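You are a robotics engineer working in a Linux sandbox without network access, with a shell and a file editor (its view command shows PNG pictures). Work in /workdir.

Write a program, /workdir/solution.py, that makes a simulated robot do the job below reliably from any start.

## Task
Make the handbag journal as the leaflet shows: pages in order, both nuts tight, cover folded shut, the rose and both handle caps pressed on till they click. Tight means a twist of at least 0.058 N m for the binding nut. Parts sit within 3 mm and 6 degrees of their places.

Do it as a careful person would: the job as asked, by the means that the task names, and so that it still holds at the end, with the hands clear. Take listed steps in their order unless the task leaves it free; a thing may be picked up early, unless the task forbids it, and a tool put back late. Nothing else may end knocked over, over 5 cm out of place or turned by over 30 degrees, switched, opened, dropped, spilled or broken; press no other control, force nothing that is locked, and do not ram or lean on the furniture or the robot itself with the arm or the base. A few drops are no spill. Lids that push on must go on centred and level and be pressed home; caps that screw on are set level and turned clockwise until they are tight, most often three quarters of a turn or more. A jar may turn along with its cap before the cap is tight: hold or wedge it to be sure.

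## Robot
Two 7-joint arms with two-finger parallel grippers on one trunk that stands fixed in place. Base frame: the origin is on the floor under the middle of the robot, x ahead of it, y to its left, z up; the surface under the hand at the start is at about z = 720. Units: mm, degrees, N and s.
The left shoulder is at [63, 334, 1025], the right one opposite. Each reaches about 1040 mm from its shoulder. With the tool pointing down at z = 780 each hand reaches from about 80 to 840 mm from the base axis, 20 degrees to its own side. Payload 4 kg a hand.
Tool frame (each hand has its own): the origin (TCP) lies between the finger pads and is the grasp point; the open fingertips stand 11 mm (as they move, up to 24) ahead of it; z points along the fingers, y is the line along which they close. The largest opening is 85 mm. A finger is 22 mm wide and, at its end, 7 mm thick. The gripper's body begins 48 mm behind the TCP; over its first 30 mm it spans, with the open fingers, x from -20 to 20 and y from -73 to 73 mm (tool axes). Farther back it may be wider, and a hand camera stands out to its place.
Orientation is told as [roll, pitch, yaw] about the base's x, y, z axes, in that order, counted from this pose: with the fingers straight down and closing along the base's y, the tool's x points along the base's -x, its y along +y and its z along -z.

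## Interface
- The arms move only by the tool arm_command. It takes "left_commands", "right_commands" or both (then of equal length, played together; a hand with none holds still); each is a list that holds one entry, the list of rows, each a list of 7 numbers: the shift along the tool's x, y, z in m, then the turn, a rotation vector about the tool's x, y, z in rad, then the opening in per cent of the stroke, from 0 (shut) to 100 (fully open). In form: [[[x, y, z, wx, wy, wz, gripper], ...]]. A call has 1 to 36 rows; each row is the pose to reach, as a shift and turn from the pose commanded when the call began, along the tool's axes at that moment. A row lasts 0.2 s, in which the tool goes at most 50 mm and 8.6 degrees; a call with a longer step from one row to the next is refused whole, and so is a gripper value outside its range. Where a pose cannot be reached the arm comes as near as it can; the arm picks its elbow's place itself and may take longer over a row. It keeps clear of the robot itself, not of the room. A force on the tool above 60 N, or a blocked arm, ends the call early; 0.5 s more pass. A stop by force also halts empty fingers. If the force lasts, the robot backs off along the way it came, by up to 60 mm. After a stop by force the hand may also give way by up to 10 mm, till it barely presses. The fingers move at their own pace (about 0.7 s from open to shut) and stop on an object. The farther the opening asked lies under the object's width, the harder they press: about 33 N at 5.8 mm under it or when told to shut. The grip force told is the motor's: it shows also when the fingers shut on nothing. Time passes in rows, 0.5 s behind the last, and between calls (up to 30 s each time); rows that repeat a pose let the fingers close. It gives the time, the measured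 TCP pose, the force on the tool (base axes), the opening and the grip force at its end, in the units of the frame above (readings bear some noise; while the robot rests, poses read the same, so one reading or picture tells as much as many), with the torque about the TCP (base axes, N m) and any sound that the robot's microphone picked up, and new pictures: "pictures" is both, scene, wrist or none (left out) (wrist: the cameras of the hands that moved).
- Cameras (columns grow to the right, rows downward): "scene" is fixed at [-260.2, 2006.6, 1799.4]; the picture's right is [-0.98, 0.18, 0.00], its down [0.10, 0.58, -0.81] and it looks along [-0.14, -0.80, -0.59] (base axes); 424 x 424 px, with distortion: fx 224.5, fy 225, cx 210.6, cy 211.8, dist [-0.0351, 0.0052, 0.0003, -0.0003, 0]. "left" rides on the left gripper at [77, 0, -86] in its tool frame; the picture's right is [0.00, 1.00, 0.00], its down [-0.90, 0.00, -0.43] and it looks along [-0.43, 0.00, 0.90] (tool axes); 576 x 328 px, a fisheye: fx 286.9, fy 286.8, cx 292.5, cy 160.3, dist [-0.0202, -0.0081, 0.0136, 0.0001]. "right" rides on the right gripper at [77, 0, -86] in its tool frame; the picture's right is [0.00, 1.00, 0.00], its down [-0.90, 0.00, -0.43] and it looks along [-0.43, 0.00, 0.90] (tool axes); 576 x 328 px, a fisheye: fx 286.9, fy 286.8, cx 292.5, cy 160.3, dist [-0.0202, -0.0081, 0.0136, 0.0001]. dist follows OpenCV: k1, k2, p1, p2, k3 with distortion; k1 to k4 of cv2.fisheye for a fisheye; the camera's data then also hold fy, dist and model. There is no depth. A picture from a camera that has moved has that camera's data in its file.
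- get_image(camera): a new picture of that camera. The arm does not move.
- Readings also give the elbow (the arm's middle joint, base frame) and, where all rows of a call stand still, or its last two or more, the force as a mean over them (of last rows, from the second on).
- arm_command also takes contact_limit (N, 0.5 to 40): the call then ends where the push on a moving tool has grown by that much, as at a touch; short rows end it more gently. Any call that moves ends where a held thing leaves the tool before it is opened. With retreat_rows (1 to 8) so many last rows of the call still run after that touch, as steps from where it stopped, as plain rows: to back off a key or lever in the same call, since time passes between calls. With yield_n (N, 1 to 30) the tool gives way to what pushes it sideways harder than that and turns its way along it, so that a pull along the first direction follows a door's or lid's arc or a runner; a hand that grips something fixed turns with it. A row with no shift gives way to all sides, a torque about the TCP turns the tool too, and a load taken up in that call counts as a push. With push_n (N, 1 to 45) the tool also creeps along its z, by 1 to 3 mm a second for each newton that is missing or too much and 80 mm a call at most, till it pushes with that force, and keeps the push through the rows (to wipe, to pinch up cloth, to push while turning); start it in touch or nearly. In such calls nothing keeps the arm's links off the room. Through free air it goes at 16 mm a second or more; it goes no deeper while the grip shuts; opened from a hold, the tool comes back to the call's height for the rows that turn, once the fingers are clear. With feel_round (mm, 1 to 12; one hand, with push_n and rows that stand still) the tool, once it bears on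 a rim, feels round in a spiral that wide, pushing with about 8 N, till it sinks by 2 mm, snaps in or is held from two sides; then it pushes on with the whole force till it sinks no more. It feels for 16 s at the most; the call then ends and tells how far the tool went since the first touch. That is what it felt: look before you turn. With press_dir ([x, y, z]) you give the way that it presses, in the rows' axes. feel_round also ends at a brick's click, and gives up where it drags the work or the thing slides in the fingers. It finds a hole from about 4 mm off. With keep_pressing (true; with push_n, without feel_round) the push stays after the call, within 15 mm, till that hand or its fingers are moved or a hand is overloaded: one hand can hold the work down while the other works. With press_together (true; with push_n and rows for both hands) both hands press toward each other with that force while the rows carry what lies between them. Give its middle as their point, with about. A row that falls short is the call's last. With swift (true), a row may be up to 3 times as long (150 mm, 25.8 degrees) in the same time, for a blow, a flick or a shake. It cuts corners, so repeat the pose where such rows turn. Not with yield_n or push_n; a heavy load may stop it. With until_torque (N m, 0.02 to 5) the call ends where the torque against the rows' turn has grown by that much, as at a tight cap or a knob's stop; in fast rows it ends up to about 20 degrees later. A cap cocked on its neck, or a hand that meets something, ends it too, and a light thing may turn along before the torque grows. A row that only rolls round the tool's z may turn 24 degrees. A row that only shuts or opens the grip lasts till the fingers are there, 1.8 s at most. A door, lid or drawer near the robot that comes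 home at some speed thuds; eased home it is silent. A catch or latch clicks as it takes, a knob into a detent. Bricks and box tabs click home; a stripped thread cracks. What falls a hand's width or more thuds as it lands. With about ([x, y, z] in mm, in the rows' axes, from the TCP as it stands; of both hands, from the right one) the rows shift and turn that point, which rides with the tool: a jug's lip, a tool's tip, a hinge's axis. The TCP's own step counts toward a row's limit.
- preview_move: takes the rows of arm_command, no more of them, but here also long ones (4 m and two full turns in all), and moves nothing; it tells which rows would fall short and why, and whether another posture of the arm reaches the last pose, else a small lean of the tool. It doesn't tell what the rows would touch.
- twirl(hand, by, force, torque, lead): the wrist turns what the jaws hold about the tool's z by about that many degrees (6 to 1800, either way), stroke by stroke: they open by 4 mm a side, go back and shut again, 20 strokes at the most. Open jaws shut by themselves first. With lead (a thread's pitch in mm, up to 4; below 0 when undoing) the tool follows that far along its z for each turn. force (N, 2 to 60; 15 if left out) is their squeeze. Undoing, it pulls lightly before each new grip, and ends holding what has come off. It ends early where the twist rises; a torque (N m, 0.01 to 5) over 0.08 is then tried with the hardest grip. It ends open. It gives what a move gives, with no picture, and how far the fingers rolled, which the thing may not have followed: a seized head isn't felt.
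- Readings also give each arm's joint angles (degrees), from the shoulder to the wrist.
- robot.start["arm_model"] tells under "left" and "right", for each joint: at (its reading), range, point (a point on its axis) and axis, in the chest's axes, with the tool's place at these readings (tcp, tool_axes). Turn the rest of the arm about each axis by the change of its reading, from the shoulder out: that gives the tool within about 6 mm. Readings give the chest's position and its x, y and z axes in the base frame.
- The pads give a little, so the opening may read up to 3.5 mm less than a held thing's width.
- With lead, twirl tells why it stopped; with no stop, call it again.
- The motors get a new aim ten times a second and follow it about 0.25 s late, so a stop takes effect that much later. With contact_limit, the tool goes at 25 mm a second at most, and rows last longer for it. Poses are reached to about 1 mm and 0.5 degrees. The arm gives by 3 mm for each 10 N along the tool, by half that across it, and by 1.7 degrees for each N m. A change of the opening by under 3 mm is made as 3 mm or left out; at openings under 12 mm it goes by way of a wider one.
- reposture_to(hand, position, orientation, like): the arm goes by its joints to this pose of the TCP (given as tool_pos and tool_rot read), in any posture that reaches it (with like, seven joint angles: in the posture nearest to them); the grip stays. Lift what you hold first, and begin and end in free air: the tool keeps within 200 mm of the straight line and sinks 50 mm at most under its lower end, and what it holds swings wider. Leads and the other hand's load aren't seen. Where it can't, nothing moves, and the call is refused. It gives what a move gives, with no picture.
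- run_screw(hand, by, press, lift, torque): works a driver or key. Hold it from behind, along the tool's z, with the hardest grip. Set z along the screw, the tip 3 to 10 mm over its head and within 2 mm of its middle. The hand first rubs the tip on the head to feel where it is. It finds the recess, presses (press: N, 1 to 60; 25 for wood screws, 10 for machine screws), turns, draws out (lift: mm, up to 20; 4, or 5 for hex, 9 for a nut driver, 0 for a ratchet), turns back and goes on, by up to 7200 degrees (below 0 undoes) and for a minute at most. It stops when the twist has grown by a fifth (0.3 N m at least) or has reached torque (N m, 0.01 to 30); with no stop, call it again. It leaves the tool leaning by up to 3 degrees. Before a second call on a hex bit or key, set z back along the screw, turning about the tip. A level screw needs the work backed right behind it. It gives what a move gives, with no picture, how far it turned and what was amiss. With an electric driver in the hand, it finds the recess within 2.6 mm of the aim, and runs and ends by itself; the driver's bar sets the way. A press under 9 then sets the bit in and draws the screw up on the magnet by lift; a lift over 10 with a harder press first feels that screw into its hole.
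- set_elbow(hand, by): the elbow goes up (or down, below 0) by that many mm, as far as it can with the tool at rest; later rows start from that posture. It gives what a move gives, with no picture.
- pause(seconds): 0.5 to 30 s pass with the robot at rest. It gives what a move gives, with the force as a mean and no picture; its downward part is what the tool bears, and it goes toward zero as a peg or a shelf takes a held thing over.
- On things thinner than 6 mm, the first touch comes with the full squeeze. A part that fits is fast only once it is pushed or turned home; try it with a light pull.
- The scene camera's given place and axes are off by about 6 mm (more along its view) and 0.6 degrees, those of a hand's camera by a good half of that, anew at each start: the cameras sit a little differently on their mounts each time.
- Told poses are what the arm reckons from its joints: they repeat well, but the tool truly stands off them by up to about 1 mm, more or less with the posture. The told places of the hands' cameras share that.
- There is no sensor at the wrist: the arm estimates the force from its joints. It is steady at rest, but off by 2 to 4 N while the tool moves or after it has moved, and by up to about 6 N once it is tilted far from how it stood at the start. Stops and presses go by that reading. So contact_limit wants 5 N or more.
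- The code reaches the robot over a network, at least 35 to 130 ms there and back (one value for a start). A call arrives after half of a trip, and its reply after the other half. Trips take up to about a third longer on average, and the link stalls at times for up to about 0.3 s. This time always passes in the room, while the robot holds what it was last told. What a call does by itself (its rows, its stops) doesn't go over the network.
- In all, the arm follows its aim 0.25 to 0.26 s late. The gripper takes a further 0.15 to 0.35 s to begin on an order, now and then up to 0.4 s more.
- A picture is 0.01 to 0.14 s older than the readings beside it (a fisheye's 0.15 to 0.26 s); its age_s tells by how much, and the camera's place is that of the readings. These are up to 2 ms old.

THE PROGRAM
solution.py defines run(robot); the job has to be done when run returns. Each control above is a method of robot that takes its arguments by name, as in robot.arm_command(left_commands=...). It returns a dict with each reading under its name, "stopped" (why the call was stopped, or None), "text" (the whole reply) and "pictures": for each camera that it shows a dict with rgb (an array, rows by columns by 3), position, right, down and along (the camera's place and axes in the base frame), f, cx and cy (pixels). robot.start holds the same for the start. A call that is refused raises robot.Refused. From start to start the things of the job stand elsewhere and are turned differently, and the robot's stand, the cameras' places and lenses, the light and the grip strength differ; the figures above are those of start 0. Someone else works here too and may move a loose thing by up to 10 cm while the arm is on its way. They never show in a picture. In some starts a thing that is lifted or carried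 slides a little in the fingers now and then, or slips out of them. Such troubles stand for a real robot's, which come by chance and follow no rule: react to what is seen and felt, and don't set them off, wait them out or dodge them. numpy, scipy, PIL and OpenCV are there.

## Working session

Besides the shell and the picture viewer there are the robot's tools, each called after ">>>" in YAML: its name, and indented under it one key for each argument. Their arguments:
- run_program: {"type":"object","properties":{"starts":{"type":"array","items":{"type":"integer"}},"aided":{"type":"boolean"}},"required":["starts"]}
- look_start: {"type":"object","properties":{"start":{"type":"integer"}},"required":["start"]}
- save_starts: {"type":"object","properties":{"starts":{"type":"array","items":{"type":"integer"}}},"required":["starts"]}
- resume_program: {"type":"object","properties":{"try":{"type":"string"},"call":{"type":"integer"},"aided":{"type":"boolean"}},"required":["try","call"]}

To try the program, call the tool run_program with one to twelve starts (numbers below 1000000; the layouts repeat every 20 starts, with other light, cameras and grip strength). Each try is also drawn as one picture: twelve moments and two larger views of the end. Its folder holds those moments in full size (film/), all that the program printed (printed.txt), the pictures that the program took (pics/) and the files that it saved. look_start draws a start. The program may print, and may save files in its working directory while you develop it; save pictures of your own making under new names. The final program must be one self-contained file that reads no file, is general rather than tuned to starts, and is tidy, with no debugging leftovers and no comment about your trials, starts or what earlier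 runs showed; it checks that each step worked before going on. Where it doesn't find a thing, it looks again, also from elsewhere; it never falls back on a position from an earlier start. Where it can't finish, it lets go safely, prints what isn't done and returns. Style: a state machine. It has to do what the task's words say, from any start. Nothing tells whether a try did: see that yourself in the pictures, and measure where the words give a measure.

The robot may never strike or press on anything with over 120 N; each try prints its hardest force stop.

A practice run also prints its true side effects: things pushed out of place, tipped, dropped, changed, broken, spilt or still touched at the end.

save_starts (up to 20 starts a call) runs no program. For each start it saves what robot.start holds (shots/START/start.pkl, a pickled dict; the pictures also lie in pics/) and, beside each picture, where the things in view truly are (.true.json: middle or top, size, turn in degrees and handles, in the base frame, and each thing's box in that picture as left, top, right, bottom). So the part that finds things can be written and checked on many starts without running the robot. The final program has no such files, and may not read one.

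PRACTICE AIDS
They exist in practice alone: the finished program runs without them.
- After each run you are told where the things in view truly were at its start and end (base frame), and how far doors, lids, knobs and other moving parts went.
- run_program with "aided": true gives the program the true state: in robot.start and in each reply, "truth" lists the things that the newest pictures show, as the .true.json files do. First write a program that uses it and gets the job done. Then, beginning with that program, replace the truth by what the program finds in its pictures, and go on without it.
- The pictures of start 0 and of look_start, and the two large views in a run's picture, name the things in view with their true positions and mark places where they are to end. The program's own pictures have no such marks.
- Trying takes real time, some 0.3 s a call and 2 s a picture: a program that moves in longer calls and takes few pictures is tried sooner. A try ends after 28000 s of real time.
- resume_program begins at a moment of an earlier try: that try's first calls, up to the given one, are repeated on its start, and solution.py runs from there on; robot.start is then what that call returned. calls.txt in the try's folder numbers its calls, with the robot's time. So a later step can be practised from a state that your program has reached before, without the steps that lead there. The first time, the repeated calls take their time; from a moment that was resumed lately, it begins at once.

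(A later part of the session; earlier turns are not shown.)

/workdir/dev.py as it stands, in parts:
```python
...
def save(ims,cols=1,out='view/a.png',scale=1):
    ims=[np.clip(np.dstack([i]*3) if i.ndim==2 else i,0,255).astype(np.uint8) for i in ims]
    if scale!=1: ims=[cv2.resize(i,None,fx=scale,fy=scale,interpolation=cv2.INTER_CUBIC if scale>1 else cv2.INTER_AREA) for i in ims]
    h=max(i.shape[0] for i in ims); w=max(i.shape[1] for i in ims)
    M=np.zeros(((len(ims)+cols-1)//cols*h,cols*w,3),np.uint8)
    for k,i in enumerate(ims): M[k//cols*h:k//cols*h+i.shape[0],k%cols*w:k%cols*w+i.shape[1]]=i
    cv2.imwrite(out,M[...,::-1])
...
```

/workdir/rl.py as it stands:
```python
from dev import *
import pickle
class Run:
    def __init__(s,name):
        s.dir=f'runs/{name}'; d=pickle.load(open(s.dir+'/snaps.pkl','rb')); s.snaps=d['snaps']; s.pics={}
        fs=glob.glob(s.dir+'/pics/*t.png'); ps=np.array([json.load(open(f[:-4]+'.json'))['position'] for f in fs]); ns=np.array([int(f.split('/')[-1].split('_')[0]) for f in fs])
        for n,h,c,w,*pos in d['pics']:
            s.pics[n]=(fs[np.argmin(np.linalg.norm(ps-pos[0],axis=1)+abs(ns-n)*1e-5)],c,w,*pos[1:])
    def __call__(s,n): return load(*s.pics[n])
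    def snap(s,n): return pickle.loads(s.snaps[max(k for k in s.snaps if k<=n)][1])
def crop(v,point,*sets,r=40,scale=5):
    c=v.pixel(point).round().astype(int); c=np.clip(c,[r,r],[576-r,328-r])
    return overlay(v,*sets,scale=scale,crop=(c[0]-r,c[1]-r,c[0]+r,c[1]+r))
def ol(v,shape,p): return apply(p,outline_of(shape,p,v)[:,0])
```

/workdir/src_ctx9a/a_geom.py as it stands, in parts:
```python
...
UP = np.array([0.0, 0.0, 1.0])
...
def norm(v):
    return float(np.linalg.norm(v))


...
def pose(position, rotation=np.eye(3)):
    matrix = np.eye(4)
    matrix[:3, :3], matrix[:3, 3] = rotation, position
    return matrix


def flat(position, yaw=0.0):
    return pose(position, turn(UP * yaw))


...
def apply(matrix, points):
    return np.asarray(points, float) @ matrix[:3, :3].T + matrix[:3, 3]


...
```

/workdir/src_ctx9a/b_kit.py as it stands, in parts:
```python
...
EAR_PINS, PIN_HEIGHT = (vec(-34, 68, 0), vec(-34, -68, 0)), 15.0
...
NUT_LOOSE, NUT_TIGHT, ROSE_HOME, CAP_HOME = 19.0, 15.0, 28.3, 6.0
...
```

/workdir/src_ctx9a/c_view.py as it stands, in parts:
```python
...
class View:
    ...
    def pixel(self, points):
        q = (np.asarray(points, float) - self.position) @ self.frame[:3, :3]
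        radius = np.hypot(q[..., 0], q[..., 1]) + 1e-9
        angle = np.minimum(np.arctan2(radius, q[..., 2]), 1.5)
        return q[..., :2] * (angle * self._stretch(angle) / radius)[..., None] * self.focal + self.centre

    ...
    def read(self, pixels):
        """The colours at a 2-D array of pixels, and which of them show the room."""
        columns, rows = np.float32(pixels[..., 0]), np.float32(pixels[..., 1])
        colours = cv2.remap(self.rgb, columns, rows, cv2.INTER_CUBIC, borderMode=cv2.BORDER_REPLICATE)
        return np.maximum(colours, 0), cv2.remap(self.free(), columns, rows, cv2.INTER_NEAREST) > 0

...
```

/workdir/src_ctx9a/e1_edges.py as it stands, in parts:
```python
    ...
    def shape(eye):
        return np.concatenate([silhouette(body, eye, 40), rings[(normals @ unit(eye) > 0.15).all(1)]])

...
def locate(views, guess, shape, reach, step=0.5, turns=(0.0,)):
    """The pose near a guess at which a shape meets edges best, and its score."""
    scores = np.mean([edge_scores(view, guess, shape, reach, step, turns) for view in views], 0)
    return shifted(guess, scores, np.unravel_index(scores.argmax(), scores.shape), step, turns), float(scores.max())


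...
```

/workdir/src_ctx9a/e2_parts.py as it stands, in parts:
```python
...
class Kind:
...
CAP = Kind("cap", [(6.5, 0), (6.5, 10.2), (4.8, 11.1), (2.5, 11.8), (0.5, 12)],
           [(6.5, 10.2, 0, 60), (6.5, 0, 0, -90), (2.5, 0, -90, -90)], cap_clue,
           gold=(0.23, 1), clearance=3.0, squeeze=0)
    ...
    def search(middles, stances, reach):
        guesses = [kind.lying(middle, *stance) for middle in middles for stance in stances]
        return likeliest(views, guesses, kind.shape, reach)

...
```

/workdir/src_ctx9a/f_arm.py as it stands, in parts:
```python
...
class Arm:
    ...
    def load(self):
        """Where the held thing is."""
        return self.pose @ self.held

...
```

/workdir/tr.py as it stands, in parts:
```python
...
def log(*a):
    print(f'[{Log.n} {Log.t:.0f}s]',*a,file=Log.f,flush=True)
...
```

```bash
cd /workdir && cat > x1.py <<'E'
from rl import *
import subprocess,re
ims=[]
for s in range(200,212):
    name=f'032_start{s}'; r=Run(name)
    L=open(f'runs/{name}/log.txt').read().split('== CHECK')[1].split('\n')
    bag=[l for l in L if 'fit_bag' in l][0]; m=re.search(r'-> \(\[(.*?)\], (.*?),',bag); cover=flat(eval(m[1]),float(m[2]))
    ns=[int(re.search(r'V(\d+)',l)[1]) for l in L if 'height_on_post' in l][:2]
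    out=[]
    for n,pin in zip(ns,EAR_PINS):
        v=r(n); post=apply(cover,pin); p,sc=locate([v],pose(post+UP*CAP_HOME),CAP.shape,2.5)
        out.append((round(sc,2),(p[:3,3]-post).round(1), round(locate([v],pose(post+UP*CAP_HOME),CAP.shape,5)[1],2)))
        ims.append(crop(v,post+UP*12,ol(v,CAP.shape,p),r=30,scale=3))
    print(s,out)
save(ims,6)
E
python x1.py; cat src/e1_edges.py
```

```text
200 [(0.44, array([ 0. , -0.5,  6. ]), 0.44), (0.41, array([ 0. , -0.5,  6. ]), 0.41)]
201 [(0.48, array([0., 1., 6.]), 0.48), (0.51, array([ 0.5, -0.5,  6. ]), 0.51)]
202 [(0.38, array([0. , 0.5, 6. ]), 0.38), (0.37, array([0., 1., 6.]), 0.37)]
203 [(0.29, array([0.5, 0.5, 6. ]), 0.29), (0.48, array([0.5, 0.5, 6. ]), 0.48)]
204 [(0.33, array([0.5, 0.5, 6. ]), 0.33), (0.45, array([0.5, 0. , 6. ]), 0.45)]
205 [(0.35, array([-0.5,  0. ,  6. ]), 0.35), (0.36, array([0., 0., 6.]), 0.36)]
206 [(0.35, array([0. , 0.5, 6. ]), 0.35), (0.38, array([0., 0., 6.]), 0.38)]
207 [(0.4, array([0., 0., 6.]), 0.4), (0.53, array([ 0. , -0.5,  6. ]), 0.53)]
208 [(0.37, array([0. , 0.5, 6. ]), 0.37), (0.43, array([-0.5,  0. ,  6. ]), 0.43)]
209 [(0.38, array([0., 0., 6.]), 0.38), (0.35, array([1., 0., 6.]), 0.35)]
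210 [(0.32, array([0.5, 1. , 6. ]), 0.32), (0.42, array([0.5, 0.5, 6. ]), 0.42)]
211 [(0.42, array([0., 1., 6.]), 0.42), (0.43, array([0.5, 1. , 6. ]), 0.43)]
# ---------------------------------------------------------------- outlines
# An outline is an array of points, each with its edge's direction, in a thing's own frame.
# A shape is a function that gives the outline as it is seen from an eye point in that frame.

def segment(a, b, step=3.0):
    points = np.linspace(a, b, max(2, int(norm(np.subtract(b, a)) / step)))
    return np.stack([points, np.tile(unit(np.subtract(b, a)), (len(points), 1))], 1)


def circle(centre, radius, count=20):
    return np.array([(centre + radius * toward(angle), toward(angle + 90))
                     for angle in np.arange(count) * 360 / count])


def rectangle(length, width, corner=5.0, step=3.0):
    x, y = length / 2, width / 2
    return np.concatenate([segment((side * x, corner - y, 0), (side * x, y - corner, 0), step) for side in (1, -1)]
                          + [segment((corner - x, side * y, 0), (x - corner, side * y, 0), step) for side in (1, -1)])


def silhouette(points, eye, count):
    """The outline of the convex body that some points span."""
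    local = (points - eye) @ turn(swing(UP, unit(points.mean(0) - eye + 1e-6)))
    image = np.float32(local[:, :2] / local[:, 2:] * 1000)
    hull = cv2.convexHull(image, returnPoints=False).ravel()
    hull = np.r_[hull, hull[0]]
    run = np.r_[0, np.cumsum(np.linalg.norm(np.diff(image[hull], axis=0), axis=1))]
    ends = [np.stack([np.interp((np.arange(count) + part) / count * run[-1], run, axis)
                      for axis in points[hull].T], 1) for part in (0.3, 0.7)]
    return np.stack([(ends[0] + ends[1]) / 2, unit(ends[1] - ends[0])], 1)


def turned_shape(profile, creases):
    """The shape of a round part from its profile (radius, height) and the creases on it.

    A crease is a circle's radius and height, then the elevations of the normals on its two sides.
    """
    body = np.concatenate([circle(UP * z, radius, 48)[:, 0] for radius, z in profile])
    rings = np.concatenate([circle(UP * z, radius) for radius, z, *_ in creases])
    slopes = np.radians(np.repeat([crease[2:] for crease in creases], 20, axis=0))[..., None]
    normals = np.cross(rings[:, 1], UP)[:, None] * np.cos(slopes) + UP * np.sin(slopes)

    def shape(eye):
        return np.concatenate([silhouette(body, eye, 40), rings[(normals @ unit(eye) > 0.15).all(1)]])

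    return shape


def outline_of(shape, placed, view):
    return shape(apply(inverse(placed), view.position))


def edge_marks(view, placed, outline, reach):
    """For the points of an outline, the nearest strong step of colour across it.

    Gives which points are in sight, which have such a step, its pixel and the pixel direction across it.
    """
    points = apply(placed, outline[:, 0])
    pixels = view.pixel(points)
    along = unit(view.pixel(points + 0.3 * outline[:, 1] @ placed[:3, :3].T) - pixels)
    across = along[:, ::-1] * [1, -1]
    reach = max(1.2, reach * view.focal[0] / norm(points.mean(0) - view.position))
    offsets = np.arange(-reach - 1.5, reach + 1.6, 0.3)
    colours, seen = view.read(pixels[:, None] + across[:, None] * offsets[:, None])
    step = np.linalg.norm(ndimage.gaussian_filter1d(colours, 2.0, axis=1, order=1), axis=2) / 0.3
    crests = step * (step == ndimage.maximum_filter1d(step, 3, axis=1))
    best = np.argmax((crests * np.exp(-(offsets / reach) ** 2))[:, 4:-4], axis=1) + 4
    rows = np.arange(len(step))
    found = pixels + across * (offsets[best] + 0.3 * vertex(*(step[rows, best + k] for k in (-1, 0, 1))))[:, None]
    seen = seen[:, 3:-3].all(1)
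    return seen, seen & (crests[rows, best] > 3), found, across


def fit_edges(views, placed, shape, sigma, reaches):
    """Fits a shape to the pictures; gives its pose and the share of its outline that meets an edge."""
    for reach in reaches:
        outlines = [outline_of(shape, placed, view) for view in views]
        marks = [edge_marks(view, placed, outline, reach) for view, outline in zip(views, outlines)]

        def errors(guess):
            return np.concatenate([((view.pixel(apply(guess, outline[:, 0])) - pixels) * across).sum(1)[valid]
                                   for view, outline, (_, valid, pixels, across) in zip(views, outlines, marks)])

        if len(errors(placed)) < 8:
            return placed, 0.0
        placed = adjust(placed, errors, sigma)
    return placed, float((abs(errors(placed)) < 1.0).sum() / sum(mark[0].sum() for mark in marks))


def edge_scores(view, guess, shape, reach, step, turns=(0.0,)):
    """How well a shape meets edges at each level shift from a guess and each turn about the upright."""
    outline = outline_of(shape, guess, view)
    centre, height = guess[:3, 3], apply(guess, outline[:, 0]).mean(0)
    points, ahead = (view.on_plane(view.pixel(apply(guess, outline[:, 0] + k * outline[:, 1])), height) - centre
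                     for k in (0, 0.3))
    across = np.degrees(np.arctan2(*(ahead - points).T[1::-1])) + 90
    far = int(reach / step)
    size = step * (np.ceil(np.linalg.norm(points[:, :2], axis=1).max() / step) + far + 1)
    colours, seen = view.sample(plane_grid(-size, size, -size, size, step) + [*centre[:2], height[2]])
    along_x, along_y = np.gradient(blur(colours, 0.8), axis=(0, 1))
    slopes = [np.linalg.norm(along_x * c + along_y * s, axis=2) for c, s, _ in map(toward, range(0, 180, 15))]
    edges = [np.where(seen, (slopes[k] - slopes[k - 6]) / (slopes[k] + slopes[k - 6] + 6), 0.1) for k in range(12)]
    scores = np.zeros((len(turns), 2 * far + 1, 2 * far + 1), np.float32)
    for score, angle in zip(scores, turns):
        cells = np.round((points @ turn(UP * angle).T + size) / step).astype(int) - far
        for (i, j, _), k in zip(cells, np.round((across + angle) / 15).astype(int) % 12):
            score += edges[k][i:i + 2 * far + 1, j:j + 2 * far + 1]
    return scores / len(points)


def shifted(guess, scores, cell, step, turns=(0.0,)):
    """The pose that a cell of edge_scores stands for."""
    shift = (vec(cell[1], cell[2], 0) - vec(1, 1, 0) * (scores.shape[1] // 2)) * step
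    return pose(guess[:3, 3] + shift, turn(UP * turns[cell[0]]) @ guess[:3, :3])


def locate(views, guess, shape, reach, step=0.5, turns=(0.0,)):
    """The pose near a guess at which a shape meets edges best, and its score."""
    scores = np.mean([edge_scores(view, guess, shape, reach, step, turns) for view in views], 0)
    return shifted(guess, scores, np.unravel_index(scores.argmax(), scores.shape), step, turns), float(scores.max())


def likeliest(views, guesses, shape, reach):
    """The pose near any of some guesses at which a shape meets edges best."""
    return max((locate(views, guess, shape, reach) for guess in guesses), key=lambda fit: fit[1])[0]


# ---------------------------------------------------------------- finding the pages

PAGE_EDGE = rectangle(PAGE_WIDTH, PAGE_LENGTH)
PAGE_RINGS = np.concatenate([circle(hole, PAGE_HOLE_RADIUS) for hole in PAGE_HOLES])
PAGE_OUTLINE = np.concatenate([PAGE_EDGE, PAGE_RINGS])
PAGE_STRIP = plane_grid(13, 24, -26, 26, 1)


def fit_page(view, page, sigma=ON_LEVEL, reach=6.0):
    """A page's pose near a guess, or None."""
    page, _ = locate([view], page, lambda eye: PAGE_OUTLINE, reach, 0.5, np.arange(-reach, reach + 0.1, 0.75))
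    page, met = fit_edges([view], page, lambda eye: PAGE_OUTLINE, sigma, (1.2, 0.8, 0.8))
    return page if met > 0.55 and locate([view], page, lambda eye: PAGE_EDGE, 0.5)[1] > 0.27 else None


def page_colour(view, page):
    """The colour of a page's plain binding strip."""
    return np.median(view.sample(apply(page, PAGE_STRIP))[0], (0, 1))


def spot_pages(view, z, tilt):
    """What looks like a page near a height, tilted by up to about so much: (quality, pose, colour) for each."""
    turns, centre = np.arange(0, 180, 3.0), flat((*view.position[:2], z))
    scores = edge_scores(view, centre, lambda eye: PAGE_EDGE, view.position[2] - z, 2.0, turns)
    pages = []
    for i, j in peaks(scores.max(0), 5, 0.3)[:25]:
        guess = shifted(centre, scores, (scores[:, i, j].argmax(), i, j), 2.0, turns)
        guess, met = fit_edges([view], guess, lambda eye: PAGE_EDGE, (30, 30, 8, tilt, tilt, 30), (3, 2, 1.5, 1.0))
        ends = locate([view], guess, lambda eye: PAGE_EDGE[abs(PAGE_EDGE[:, 1, 0]) > 0.5], 1.0, 1.0)[1]
        for page in (guess, guess @ flat((0, 0, 0), 180)):
            holes = locate([view], page, lambda eye: PAGE_RINGS, 1.5)[1]
            if min(holes, ends, met) > 0.42 and view.sample(apply(page, PAGE_STRIP))[1].all():
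                pages.append((holes + ends + met, page, page_colour(view, page)))
    return pages


def distinct(finds, spacing):
    """The best of (quality, pose, ...) finds that lie closer together than a spacing."""
    kept = []
    for find in sorted(finds, key=lambda find: -find[0]):
        if all(norm((find[1] - other[1])[:2, 3]) > spacing for other in kept):
            kept.append(find)
    return kept


def tint(colour):
    """A colour's hue and strength, in a form that shade and glare change little."""
    steps = -np.diff(colour) / np.max(colour)
    return steps * (0.5 + norm(steps)) / (0.05 + norm(steps))


def name_colours(colours, known, names):
    """Shares out the names among some colours by the known ones: {name: index of the colour}."""
    cost = [[norm(tint(colour) - tint(known[name])) ** 2 for colour in colours] for name in names]
    return {names[row]: column for row, column in zip(*linear_sum_assignment(np.reshape(cost, (len(names), -1))))}
```

View /workdir/view/a.png

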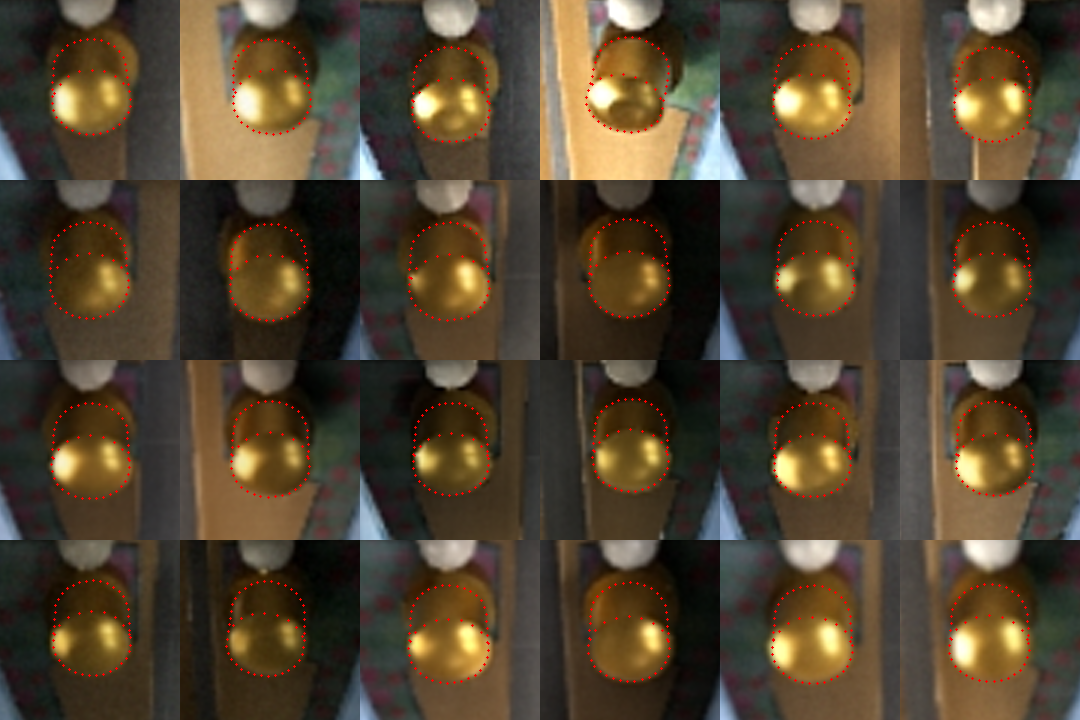

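```bash
cd /workdir && cat > x1.py <<'E'
from rl import *
import subprocess,re
ims=[]
for s in range(200,212):
    name=f'032_start{s}'; r=Run(name)
    L=open(f'runs/{name}/log.txt').read().split('\n')
    i0=[i for i,l in enumerate(L) if '== PRESS_CAPS' in l][0]
    bag=[l for l in L[:i0] if 'fit_bag' in l and '-> None' not in l][-1]; m=re.search(r'-> \(\[(.*?)\], (.*?),',bag); cover=flat(eval(m[1]),float(m[2]))
    n0=int(re.search(r'V(\d+)',bag)[1])
    n1=[int(l[1:].split()[0]) for l in L[i0:] if 'snap' in l][0]
    out=[]
    for n in [k for k in r.pics if n0<=k<n1]:
        v=r(n)
        for pin in EAR_PINS:
            post=apply(cover,pin); px=v.pixel(post+UP*12)
            if 40<px[0]<536 and 40<px[1]<260 and norm(v.position-post)<230:
                p,sc=locate([v],pose(post+UP*CAP_HOME),CAP.shape,2.5)
                out.append((n,round(sc,2),int(norm(v.position-post))))
                ims.append(crop(v,post+UP*12,ol(v,CAP.shape,p),r=30,scale=2))
    print(s,out)
save(ims,10)
E
python x1.py
```

```text
200 [(454, 0.39, 191), (454, 0.23, 194), (469, 0.19, 181)]
201 [(714, 0.32, 192), (714, 0.23, 191), (729, 0.45, 186), (731, 0.46, 179)]
202 [(603, 0.32, 194), (603, 0.24, 192), (618, 0.17, 181)]
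203 [(551, 0.38, 188), (551, 0.19, 191), (566, 0.15, 179)]
204 [(456, 0.32, 187), (456, 0.13, 188), (471, 0.13, 176)]
205 [(475, 0.33, 191), (475, 0.16, 192), (491, 0.16, 181)]
206 [(417, 0.33, 190), (417, 0.25, 190), (432, 0.07, 173)]
207 [(407, 0.36, 195), (407, 0.18, 195), (422, 0.08, 178)]
208 [(384, 0.37, 190), (384, 0.14, 192), (399, 0.16, 181)]
209 [(487, 0.33, 194), (487, 0.17, 193), (502, 0.13, 177)]
210 [(425, 0.28, 186), (425, 0.18, 186), (440, 0.18, 176)]
211 [(443, 0.3, 190), (443, 0.21, 188), (458, 0.17, 176)]
```

View /workdir/view/a.png

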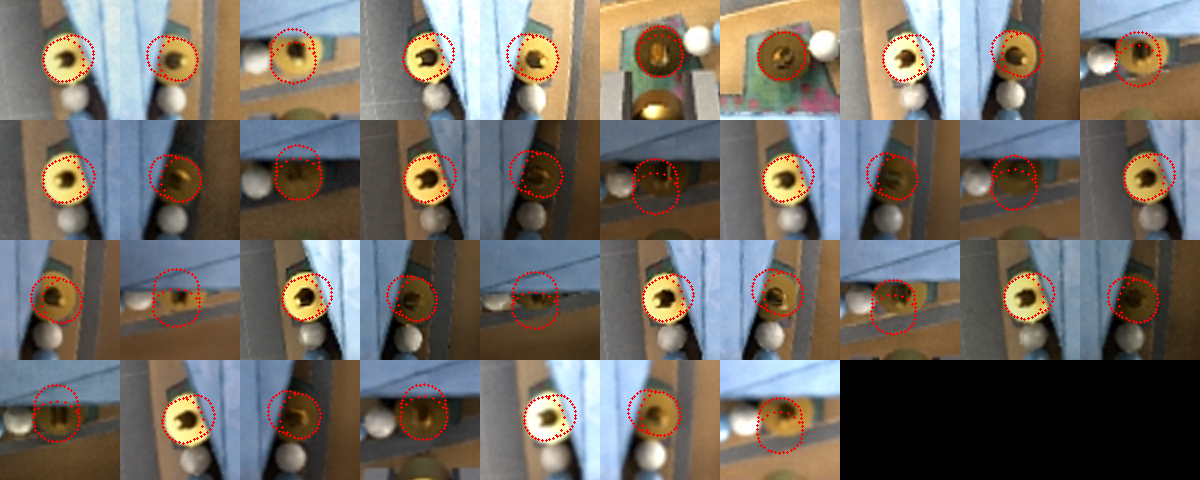

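```bash
cd /workdir && cat > x1.py <<'E'
from rl import *
import subprocess,re
def dome(eye):
    o=CAP.shape(eye); return o[o[:,0,2]>10]
for s in range(200,212):
    name=f'032_start{s}'; r=Run(name)
    L=open(f'runs/{name}/log.txt').read().split('== CHECK')[1].split('\n')
    bag=[l for l in L if 'fit_bag' in l][0]; m=re.search(r'-> \(\[(.*?)\], (.*?),',bag); cover=flat(eval(m[1]),float(m[2]))
    ns=[int(re.search(r'V(\d+)',l)[1]) for l in L if 'height_on_post' in l][:2]
    out=[]
    for n,pin in zip(ns,EAR_PINS):
        v=r(n); post=apply(cover,pin); p,sc=locate([v],pose(post+UP*CAP_HOME),dome,2)
        out.append((round(sc,2),(p[:3,3]-post).round(1)[:2], [round(locate([v],pose(post+UP*CAP_HOME+cover[:3,0]*d),dome,2)[1],2) for d in (12,20)]))
    print(s,out)
E
python x1.py; python - <<'E'
import json,glob,numpy as np
for s in range(20):
    T={}
    for f in glob.glob(f'/workdir/shots/{s}/pics/*.true.json')+glob.glob(f'/workdir/shots/{s}/*.true.json'):
        d=json.load(open(f)); 
        d=d if isinstance(d,list) else d.get('things',d)
        for t in d: T[t['name']]=t
    if s==0: print(list(T), list(T.values())[0])
    b=[t for n,t in T.items() if 'block' in n][0]; c=np.array(b.get('centre',b.get('top')))
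    print(s,c[:2].round(),[(n.split()[0][:1]+n[-1],*(np.array(t.get('centre',t.get('top')))-c)[:2].round().astype(int).tolist()) for n,t in T.items() if any(k in n for k in('nut','rose','cap'))])
E
```

```text
200 [(0.58, array([ 0. , -0.5]), [0.14, 0.07]), (0.47, array([ 0. , -0.5]), [0.12, 0.1])]
201 [(0.51, array([0., 1.]), [0.16, 0.11]), (0.62, array([ 0.5, -0.5]), [0.13, 0.12])]
202 [(0.5, array([-0.5,  0.5]), [0.12, 0.09]), (0.45, array([0., 1.]), [0.15, 0.13])]
203 [(0.37, array([0. , 0.5]), [0.13, 0.09]), (0.57, array([0.5, 0.5]), [0.17, 0.09])]
204 [(0.37, array([0.5, 0.5]), [0.17, 0.12]), (0.55, array([0.5, 0. ]), [0.11, 0.03])]
205 [(0.46, array([-0.5,  0.5]), [0.1, 0.06]), (0.4, array([0.5, 0. ]), [0.1, 0.07])]
206 [(0.49, array([0. , 0.5]), [0.16, 0.12]), (0.47, array([0., 0.]), [0.16, 0.1])]
207 [(0.5, array([-0.5,  0. ]), [0.09, 0.03]), (0.61, array([ 0. , -0.5]), [0.16, 0.12])]
208 [(0.53, array([0.5, 0.5]), [0.14, 0.06]), (0.46, array([-0.5,  0. ]), [0.15, 0.13])]
209 [(0.48, array([0., 0.]), [0.1, 0.08]), (0.47, array([0.5, 0. ]), [0.12, 0.09])]
210 [(0.44, array([0., 1.]), [0.14, 0.11]), (0.57, array([0. , 0.5]), [0.11, 0.06])]
211 [(0.57, array([0.5, 1. ]), [0.12, 0.08]), (0.49, array([0.5, 1. ]), [0.16, 0.15])]
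['journal cover', 'board page', 'bead handle', 'binding nut', 'rose button', 'handle cap', 'page rest', 'project board', 'journal cover front panel', 'handle rest'] {'name': 'journal cover', 'centre': [594.0, 155.0, 753.0], 'size': [102.0, 154.0, 37.0], 'yaw': 91.0, 'tilt': 0, 'foot_top_z': [734.0, 771.0], 'box': [110, 120, 172, 201]}Traceback (most recent call last):
  File "<stdin>", line 9, in <module>
IndexError: list index out of range
```

```bash
cd /workdir && for s in 201 204; do echo == $s; grep -n "== SET_NUTS\|== TIGHTEN" runs/032_start$s/log.txt | head -5; done; awk '/== SET_NUTS/{c++} c>=1 && c<=2' runs/032_start204/log.txt | grep "leads\|fit_part\|==\|XX" | cut -c1-210 | head -60
```

```text
== 201
98:[144 272s] == SET_NUTS real 489
116:[167 311s] == SET_NUTS real 555
132:[201 392s] == SET_NUTS real 656
140:[213 426s] == SET_NUTS real 694
148:[225 456s] == SET_NUTS real 728
== 204
85:[119 224s] == SET_NUTS real 386
103:[143 265s] == SET_NUTS real 456
133:[205 401s] == SET_NUTS real 625
134:[205 401s] == TIGHTEN_NUTS real 625
169:[260 559s] == TIGHTEN_NUTS real 1683
[119 224s] == SET_NUTS real 386
[121 228s]    leads nut V121 [(1.24, 424, 363), (0.72, 403, 248), (0.66, 403, 277), (0.63, 489, 195), (0.59, 404, 195), (0.56, 370, 283)]
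[126 236s]    fit_part ['V123', 'V126'] nut [424.98, 363.15, 732.0] -> [([425.2, 363.7, 726.6], 0.0, 0.0), 0.51]
[143 265s] == SET_NUTS real 456
[145 269s]    leads nut V145 [(1.0, 406, 276), (0.91, 407, 248), (0.74, 472, 178), (0.72, 489, 196), (0.69, 383, 398), (0.64, 401, 94)]
[146 271s]    leads nut V146 [(1.0, 406, 276), (0.91, 407, 248), (0.83, 415, -108), (0.78, 558, -155), (0.74, 472, 178), (0.72, 489, 196)]
[147 275s]    leads nut V147 [(1.0, 406, 276), (0.91, 407, 248), (0.83, 415, -108), (0.78, 558, -155), (0.74, 472, 178), (0.72, 489, 196)]
[152 284s]    fit_part ['V149', 'V152'] nut [406.46, 275.87, 732.0] -> [([410.6, 272.6, 736.2], 8.4, 84.5), 0.39]
[158 298s]    fit_part ['V149', 'V152', 'V155', 'V158'] nut [406.46, 275.87, 732.0] -> [([402.1, 280.7, 734.6], 0.1, 90.9), 0.3]
[158 298s]    leads nut V149 [(1.07, 405, 247), (1.02, 406, 275), (0.88, 375, 402), (0.83, 415, -108), (0.78, 558, -155), (0.74, 472, 178)]
[164 311s]    fit_part ['V161', 'V164'] nut [405.69, 246.19, 732.0] -> [([408.1, 246.0, 732.1], 158.0, 84.7), 0.37]
[170 326s]    fit_part ['V161', 'V164', 'V167', 'V170'] nut [405.69, 246.19, 732.0] -> [([399.8, 245.8, 731.0], -99.3, 93.4), 0.22]
[170 326s]    leads nut V161 [(1.09, 405, 246), (1.02, 406, 275), (0.88, 375, 402), (0.83, 415, -108), (0.78, 558, -155), (0.74, 405, 178)]
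[176 340s]    fit_part ['V173', 'V176'] nut [373.99, 410.09, 732.0] -> [([375.8, 408.6, 738.2], 59.5, 87.3), 0.29]
[182 353s]    fit_part ['V173', 'V176', 'V179', 'V182'] nut [373.99, 410.09, 732.0] -> [([376.0, 409.3, 732.7], 144.1, 94.3), 0.22]
[182 353s]    leads nut V173 [(1.1, 373, 410), (0.83, 415, -108), (0.78, 558, -155), (0.74, 405, 178), (0.74, 472, 178), (0.72, 489, 196)]
[184 364s]    leads nut V184 [(1.12, 577, 252), (0.98, 604, -47), (0.83, 415, -108), (0.8, 551, -155), (0.74, 405, 178), (0.74, 472, 178)]
[189 373s]    fit_part ['V186', 'V189'] nut [577.66, 251.86, 732.0] -> [([577.4, 251.1, 727.0], 0.0, 0.0), 0.46]
```

```bash
cd /workdir && python - <<'E'
import json,glob,numpy as np
for s in range(20):
    T=[]
    for f in glob.glob(f'/workdir/shots/{s}/pics/*.true.json')+glob.glob(f'/workdir/shots/{s}/*.true.json'):
        d=json.load(open(f)); 
        d=d if isinstance(d,list) else d.get('things',d)
        for t in d:
            if not any(t['name']==u['name'] and t['centre']==u['centre'] for u in T): T.append(t)
    b=[t for t in T if 'project board' in t['name']][0]; c=np.array(b['centre'])
    k=[t for t in T if t['name']=='journal cover'][0]
    print(s,c[:2].round(),b['yaw'],'cover',(np.array(k['centre'])-c)[:2].round(),sorted((t['name'].split()[-1][:3],*(np.array(t['centre'])-c)[:2].round().astype(int).tolist()) for t in T if any(k in t['name'] for k in('nut','rose','cap'))))
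E
cat src/b_kit.py | head -50
```

```text
0 [525.  58.] -88.0 cover [69. 97.] [('but', 22, 298), ('cap', -143, -310), ('cap', -86, -295), ('nut', -170, 242), ('nut', 62, 360)]
1 [532. 194.] -90.0 cover [ 61. 157.] [('but', -153, 297), ('cap', -125, -298), ('cap', -5, -179), ('nut', -7, 281), ('nut', 126, 321)]
2 [475. -86.] -90.0 cover [ 69. 130.] [('but', -58, 302), ('cap', -139, -337), ('cap', -69, -240), ('nut', -109, 335), ('nut', 46, 335)]
# ---------------------------------------------------------------- the kit

TABLE_Z = 720.0
BOARD_Z = TABLE_Z + 6
BLOCK_Z = BOARD_Z + 8
BLOCK_SIZE = (231.0, 160.0)
CARD = 1.6

# The cover's frame: origin on top of the back panel's middle, x toward the front panel.
SPINE_HINGE, SPINE_WIDTH, FRONT_LENGTH = 51.0, 26.0, 98.0
STRIP_HINGE, STRIP_WIDTH, FLAP_LENGTH = -51.0, 28.0, 58.0
HALF_OUTLINE = [(175, 50.5), (77, 76.5), (51, 76.5), (-18, 59), (-23.5, 76.5), (-43.5, 76.5),
                (-46, 51), (-79, 50), (-130, 47), (-137, 39)]
COVER_OUTLINE = np.array(HALF_OUTLINE + [(x, -y) for x, y in HALF_OUTLINE[::-1]], float)
FRONT_EYELET, FLAP_EYELET = 149.6, -107.6
CLASP_POST, CLASP_HEIGHT = vec(-22, 0, 0), 35.5
BINDING_POSTS, BINDING_HEIGHT = (vec(39, 35, 0), vec(39, -35, 0)), 22.5
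EAR_PINS, PIN_HEIGHT = (vec(-34, 68, 0), vec(-34, -68, 0)), 15.0
EYELETS = (vec(FRONT_EYELET, 0, 0), vec(FLAP_EYELET, 0, 0))
POST_POINTS = [post + UP * z for posts, height in (([CLASP_POST], CLASP_HEIGHT), (BINDING_POSTS, BINDING_HEIGHT),
                                                   (EAR_PINS, PIN_HEIGHT))
               for post in posts for z in np.linspace(0, height + 3, 4)]
SEAT_ON_BLOCK = -17.0

# The print: a lattice of rings and daisies, laid out afresh on each panel (from x, to x, a ring).
PRINT_PITCH = 31.0
PRINT_PANELS = ((-137, -79, (-109.7, 11.15)), (-79, -51, (-51.0, 42.2)), (-51, 51, (-42.0, 46.9)),
                (51, 77, (77.0, 16.6)), (77, 175, (82.9, 47.6)))

# A page's frame: origin on top of its middle, x toward the holes.
PAGE_COLOURS = {"kraft": (215, 170, 112), "yellow": (229, 200, 90), "green": (128, 201, 154),
                "cream": (246, 242, 223), "pink": (251, 199, 212)}
PAGE_ORDER = ("kraft", "yellow", "green", "cream", "pink")
PAGE_WIDTH, PAGE_LENGTH, PAGE_THICK = 54.0, 112.0, 3.0
PAGE_HOLES, PAGE_HOLE_RADIUS = (vec(18, 35, 0), vec(18, -35, 0)), 3.1
PAGE_SEAT = 21.0
PAGE_Z = BLOCK_Z + PAGE_THICK

# The handle's frame: origin midway between its eyelets' centres, x away from its arc.
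HANDLE_RADIUS, HANDLE_LEG, EYELET_THICK = 68.0, 30.0, 6.0
BEAD_RADIUS, BEAD_PITCH = 4.5, 9.2
HANDLE_APEX = vec(-HANDLE_RADIUS - HANDLE_LEG, 0, 0)
HANDLE_SEAT = flat((EAR_PINS[0][0], 0, EYELET_THICK / 2))

# Heights of a part's foot over the back panel.
NUT_LOOSE, NUT_TIGHT, ROSE_HOME, CAP_HOME = 19.0, 15.0, 28.3, 6.0
NUT_PITCH = 0.8
Traceback (most recent call last):
  File "<stdin>", line 9, in <module>
IndexError: list index out of range
```

```bash
cd /workdir && python - <<'E'
import json,glob,numpy as np
for s in range(20):
    T=[]
    for f in glob.glob(f'/workdir/shots/{s}/pics/*.true.json')+glob.glob(f'/workdir/shots/{100+s}/pics/*.true.json'):
        d=json.load(open(f)); 
        d=d if isinstance(d,list) else d.get('things',d)
        for t in d:
            if not any(t['name']==u['name'] and np.linalg.norm(np.subtract(t['centre'],u['centre']))<5 for u in T): T.append(t)
    b=[t for t in T if 'page rest' in t['name']] ; 
    k=[t for t in T if t['name']=='journal cover'][0]; c=np.array(k['centre'])
    B=[t['centre'][:2] for t in T if 'project board' in t['name']]
    print(s,'cover',c[:2].round(),'board',B,sorted((t['name'].split()[-1][:3],*(np.array(t['centre'])-c)[:2].round().astype(int).tolist()) for t in T if any(k in t['name'] for k in('nut','rose','cap'))))
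E
cat src/c_view.py | sed -n 1,110p
```

```text
0 cover [594. 155.] board [[525.0, 58.0]] [('but', -47, 201), ('cap', -212, -407), ('cap', -155, -392), ('nut', -239, 145), ('nut', -7, 263)]
1 cover [593. 351.] board [[532.0, 194.0]] [('but', -214, 140), ('cap', -186, -455), ('cap', -66, -336), ('nut', -68, 124), ('nut', 65, 164)]
2 cover [544.  44.] board [[475.0, -86.0]] [('but', -127, 172), ('cap', -208, -467), ('cap', -138, -370), ('nut', -178, 205), ('nut', -23, 205)]
3 cover [494.  73.] board [[432.0, 118.0]] [('but', -98, 393), ('cap', -205, -292), ('cap', -150, -265), ('nut', -143, 282), ('nut', 71, 340)]
4 cover [554.  60.] board [[484.0, 82.0]] [('but', -167, 350), ('cap', -182, -362), ('cap', -139, -342), ('nut', -129, 304), ('nut', 23, 192)]
5 cover [595.  59.] board [] [('but', -60, 211), ('cap', -226, -318), ('cap', -26, -204), ('nut', -145, 255), ('nut', 7, 335)]
6 cover [512.  49.] board [] [('but', -204, 343), ('cap', -249, -412), ('cap', -218, -341), ('nut', -173, 286), ('nut', 78, 267)]
7 cover [501. -74.] board [] [('but', -55, 296), ('cap', -250, 8), ('cap', -209, -234), ('nut', -69, 368), ('nut', 34, 344)]
8 cover [546.  -7.] board [] [('but', -37, 358), ('cap', -172, -288), ('cap', -155, -341), ('nut', -82, 355), ('nut', 30, 347)]
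9 cover [604.  58.] board [] [('but', -37, 376), ('cap', -254, -292), ('cap', -124, -350), ('nut', -222, 322), ('nut', 53, 345)]
10 cover [517. 242.] board [[429.0, -7.0]] [('but', -170, 64), ('cap', -245, -567), ('cap', -202, -501), ('nut', -180, 107)]
11 cover [552.  64.] board [[481.0, -102.0]] [('but', -175, 187), ('cap', -238, -456), ('cap', -195, -501), ('nut', -74, 158), ('nut', 40, 166)]
12 cover [549.  59.] board [] [('but', -194, 311), ('cap', -185, -363), ('cap', -115, -213), ('nut', -63, 234), ('nut', -12, 205)]
13 cover [501.  95.] board [[430.0, 113.0]] [('but', -189, 367), ('cap', -212, -329), ('cap', -181, -373), ('nut', -219, 286), ('nut', 4, 376)]
14 cover [584. 130.] board [[514.0, 149.0]] [('but', -163, 380), ('cap', -205, -311), ('cap', -122, -296), ('nut', -64, 387), ('nut', -8, 230)]
15 cover [510. 227.] board [[423.0, -1.0]] [('but', -151, 70), ('cap', -214, -549), ('cap', -99, -646), ('nut', -154, 141)]
16 cover [601.  44.] board [[530.0, 63.0]] [('but', -187, 371), ('cap', -217, -314), ('cap', -85, -132), ('nut', -251, 307), ('nut', -10, 240)]
17 cover [607.  16.] board [[537.0, 38.0]] [('but', -189, 364), ('cap', -229, -243), ('cap', -164, -246), ('nut', -129, 330), ('nut', 52, 247)]
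18 cover [635. 137.] board [[575.0, 30.0]] [('but', -120, 236), ('cap', -122, -507), ('cap', -95, -354), ('nut', -24, 232), ('nut', 60, 177)]
19 cover [596.  47.] board [] [('but', -128, 386), ('cap', -218, -318), ('cap', -180, -297), ('nut', -42, 324), ('nut', 35, 211)]
# ---------------------------------------------------------------- pictures

CAMERA_MOUNT = pose((77, 0, -86), turn((0, -25.5, 0)) @ turn(UP * 90))


class View:
    """One picture of a hand camera, with its fisheye model and the hand's pose and opening.

    The correction is the mount's error: a shift and a turn in the camera's axes,
    and the focal length's error in per cent.
    """

    def __init__(self, picture, hand, width, correction):
        self.picture, self.hand, self.width = picture, hand, width
        self.rgb = np.asarray(picture["rgb"], np.float32)
        self.centre = vec(picture["cx"], picture["cy"])
        self.dist = np.asarray(picture["dist"], float)
        self.correct(correction)

    def correct(self, correction):
        self.frame = self.hand @ CAMERA_MOUNT @ pose(correction[:3], turn(correction[3:6]))
        self.position = self.frame[:3, 3]
        self.focal = vec(self.picture["f"], self.picture["fy"]) * (1 + correction[6] / 100)

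    def _stretch(self, angle):
        return np.polyval([*self.dist[::-1], 1.0], angle * angle)

    def pixel(self, points):
        q = (np.asarray(points, float) - self.position) @ self.frame[:3, :3]
        radius = np.hypot(q[..., 0], q[..., 1]) + 1e-9
        angle = np.minimum(np.arctan2(radius, q[..., 2]), 1.5)
        return q[..., :2] * (angle * self._stretch(angle) / radius)[..., None] * self.focal + self.centre

    def ray(self, pixels):
        m = (np.asarray(pixels, float) - self.centre) / self.focal
        radius = np.linalg.norm(m, axis=-1) + 1e-9
        angle = radius
        for _ in range(5):
            angle = radius / self._stretch(angle)
        q = np.concatenate([m * (np.sin(angle) / radius)[..., None], np.cos(angle)[..., None]], -1)
        return q @ self.frame[:3, :3].T

    def on_plane(self, pixels, point, normal=UP):
        rays = self.ray(pixels)
        return self.position + rays * (np.dot(point - self.position, normal) / (rays @ normal))[..., None]

    def free(self):
        """The pixels that neither the hand's own fingers nor the lens's rim cover."""
        if not hasattr(self, "_free"):
            rows, columns = self.rgb.shape[:2]
            mask = np.zeros((rows, columns), np.uint8)
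            cv2.circle(mask, tuple(int(c) for c in self.centre), 305, 1, -1)
            mask[:2], mask[-8:], mask[:, :2], mask[:, -2:] = 0, 0, 0, 0
            half, tip = self.width / 2, finger_reach(self.width)
            for side in (1, -1):
                pad = [(x, side * y, z) for x in (-13, 13) for y, z in
                       ((half - 1.5, tip + 2), (half + 10, tip + 2), (half + 20, tip - 20),
                        (half - 1.5, tip - 42))]
                link = [(x, side * y, z) for x in (-18, 18) for y, z in
                        ((half + 2, tip - 32), (half + 32, tip - 30), (72, -62), (8, -62))]
                for corners in (pad, link):
                    hull = cv2.convexHull(self.pixel(apply(self.hand, corners)).round().astype(np.int32))
                    cv2.fillConvexPoly(mask, hull, 0)
            self._free = mask
        return self._free

    def overhead(self, z, step, reach=1.1):
        """The level plane at a height as the picture shows it: its points, colours and what is in sight."""
        radius = step * round(reach * (self.position[2] - z) / step)
        grid = plane_grid(-radius, radius, -radius, radius, step, z) + self.position * [1, 1, 0]
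        return (grid, *self.sample(grid))

    def read(self, pixels):
        """The colours at a 2-D array of pixels, and which of them show the room."""
        columns, rows = np.float32(pixels[..., 0]), np.float32(pixels[..., 1])
        colours = cv2.remap(self.rgb, columns, rows, cv2.INTER_CUBIC, borderMode=cv2.BORDER_REPLICATE)
        return np.maximum(colours, 0), cv2.remap(self.free(), columns, rows, cv2.INTER_NEAREST) > 0

    def sample(self, points):
        return self.read(self.pixel(points))


def blur(image, sigma):
    return cv2.GaussianBlur(np.asarray(image, np.float32), (0, 0), sigma)


def redness(colours):
    return (colours[..., 0] - colours[..., 1]) / (colours.sum(-1) + 60)


def warmth(colours):
    return (colours[..., 0] - colours[..., 2]) / (colours.sum(-1) + 60)


def detail(image, seen, fine, broad):
    """An image less its surroundings, of which only the parts in sight count."""
    weight = seen.astype(np.float32)
    return (blur(image, fine) - blur(image * weight, broad) / (blur(weight, broad) + 1e-3)) * weight


def correlate(image, template):
    return cv2.filter2D(np.float32(image), -1, np.float32(template), borderType=cv2.BORDER_CONSTANT)


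def best_match(image, grid, template, turns, excused=None):
    """The pose on an image's grid at which a square template matches best, and its score."""
    size, best = template.shape[0], (None, -np.inf)
    for angle in turns:
        turned = cv2.warpAffine(template, cv2.getRotationMatrix2D((size // 2, size // 2), angle, 1),
                                (size, size))
```

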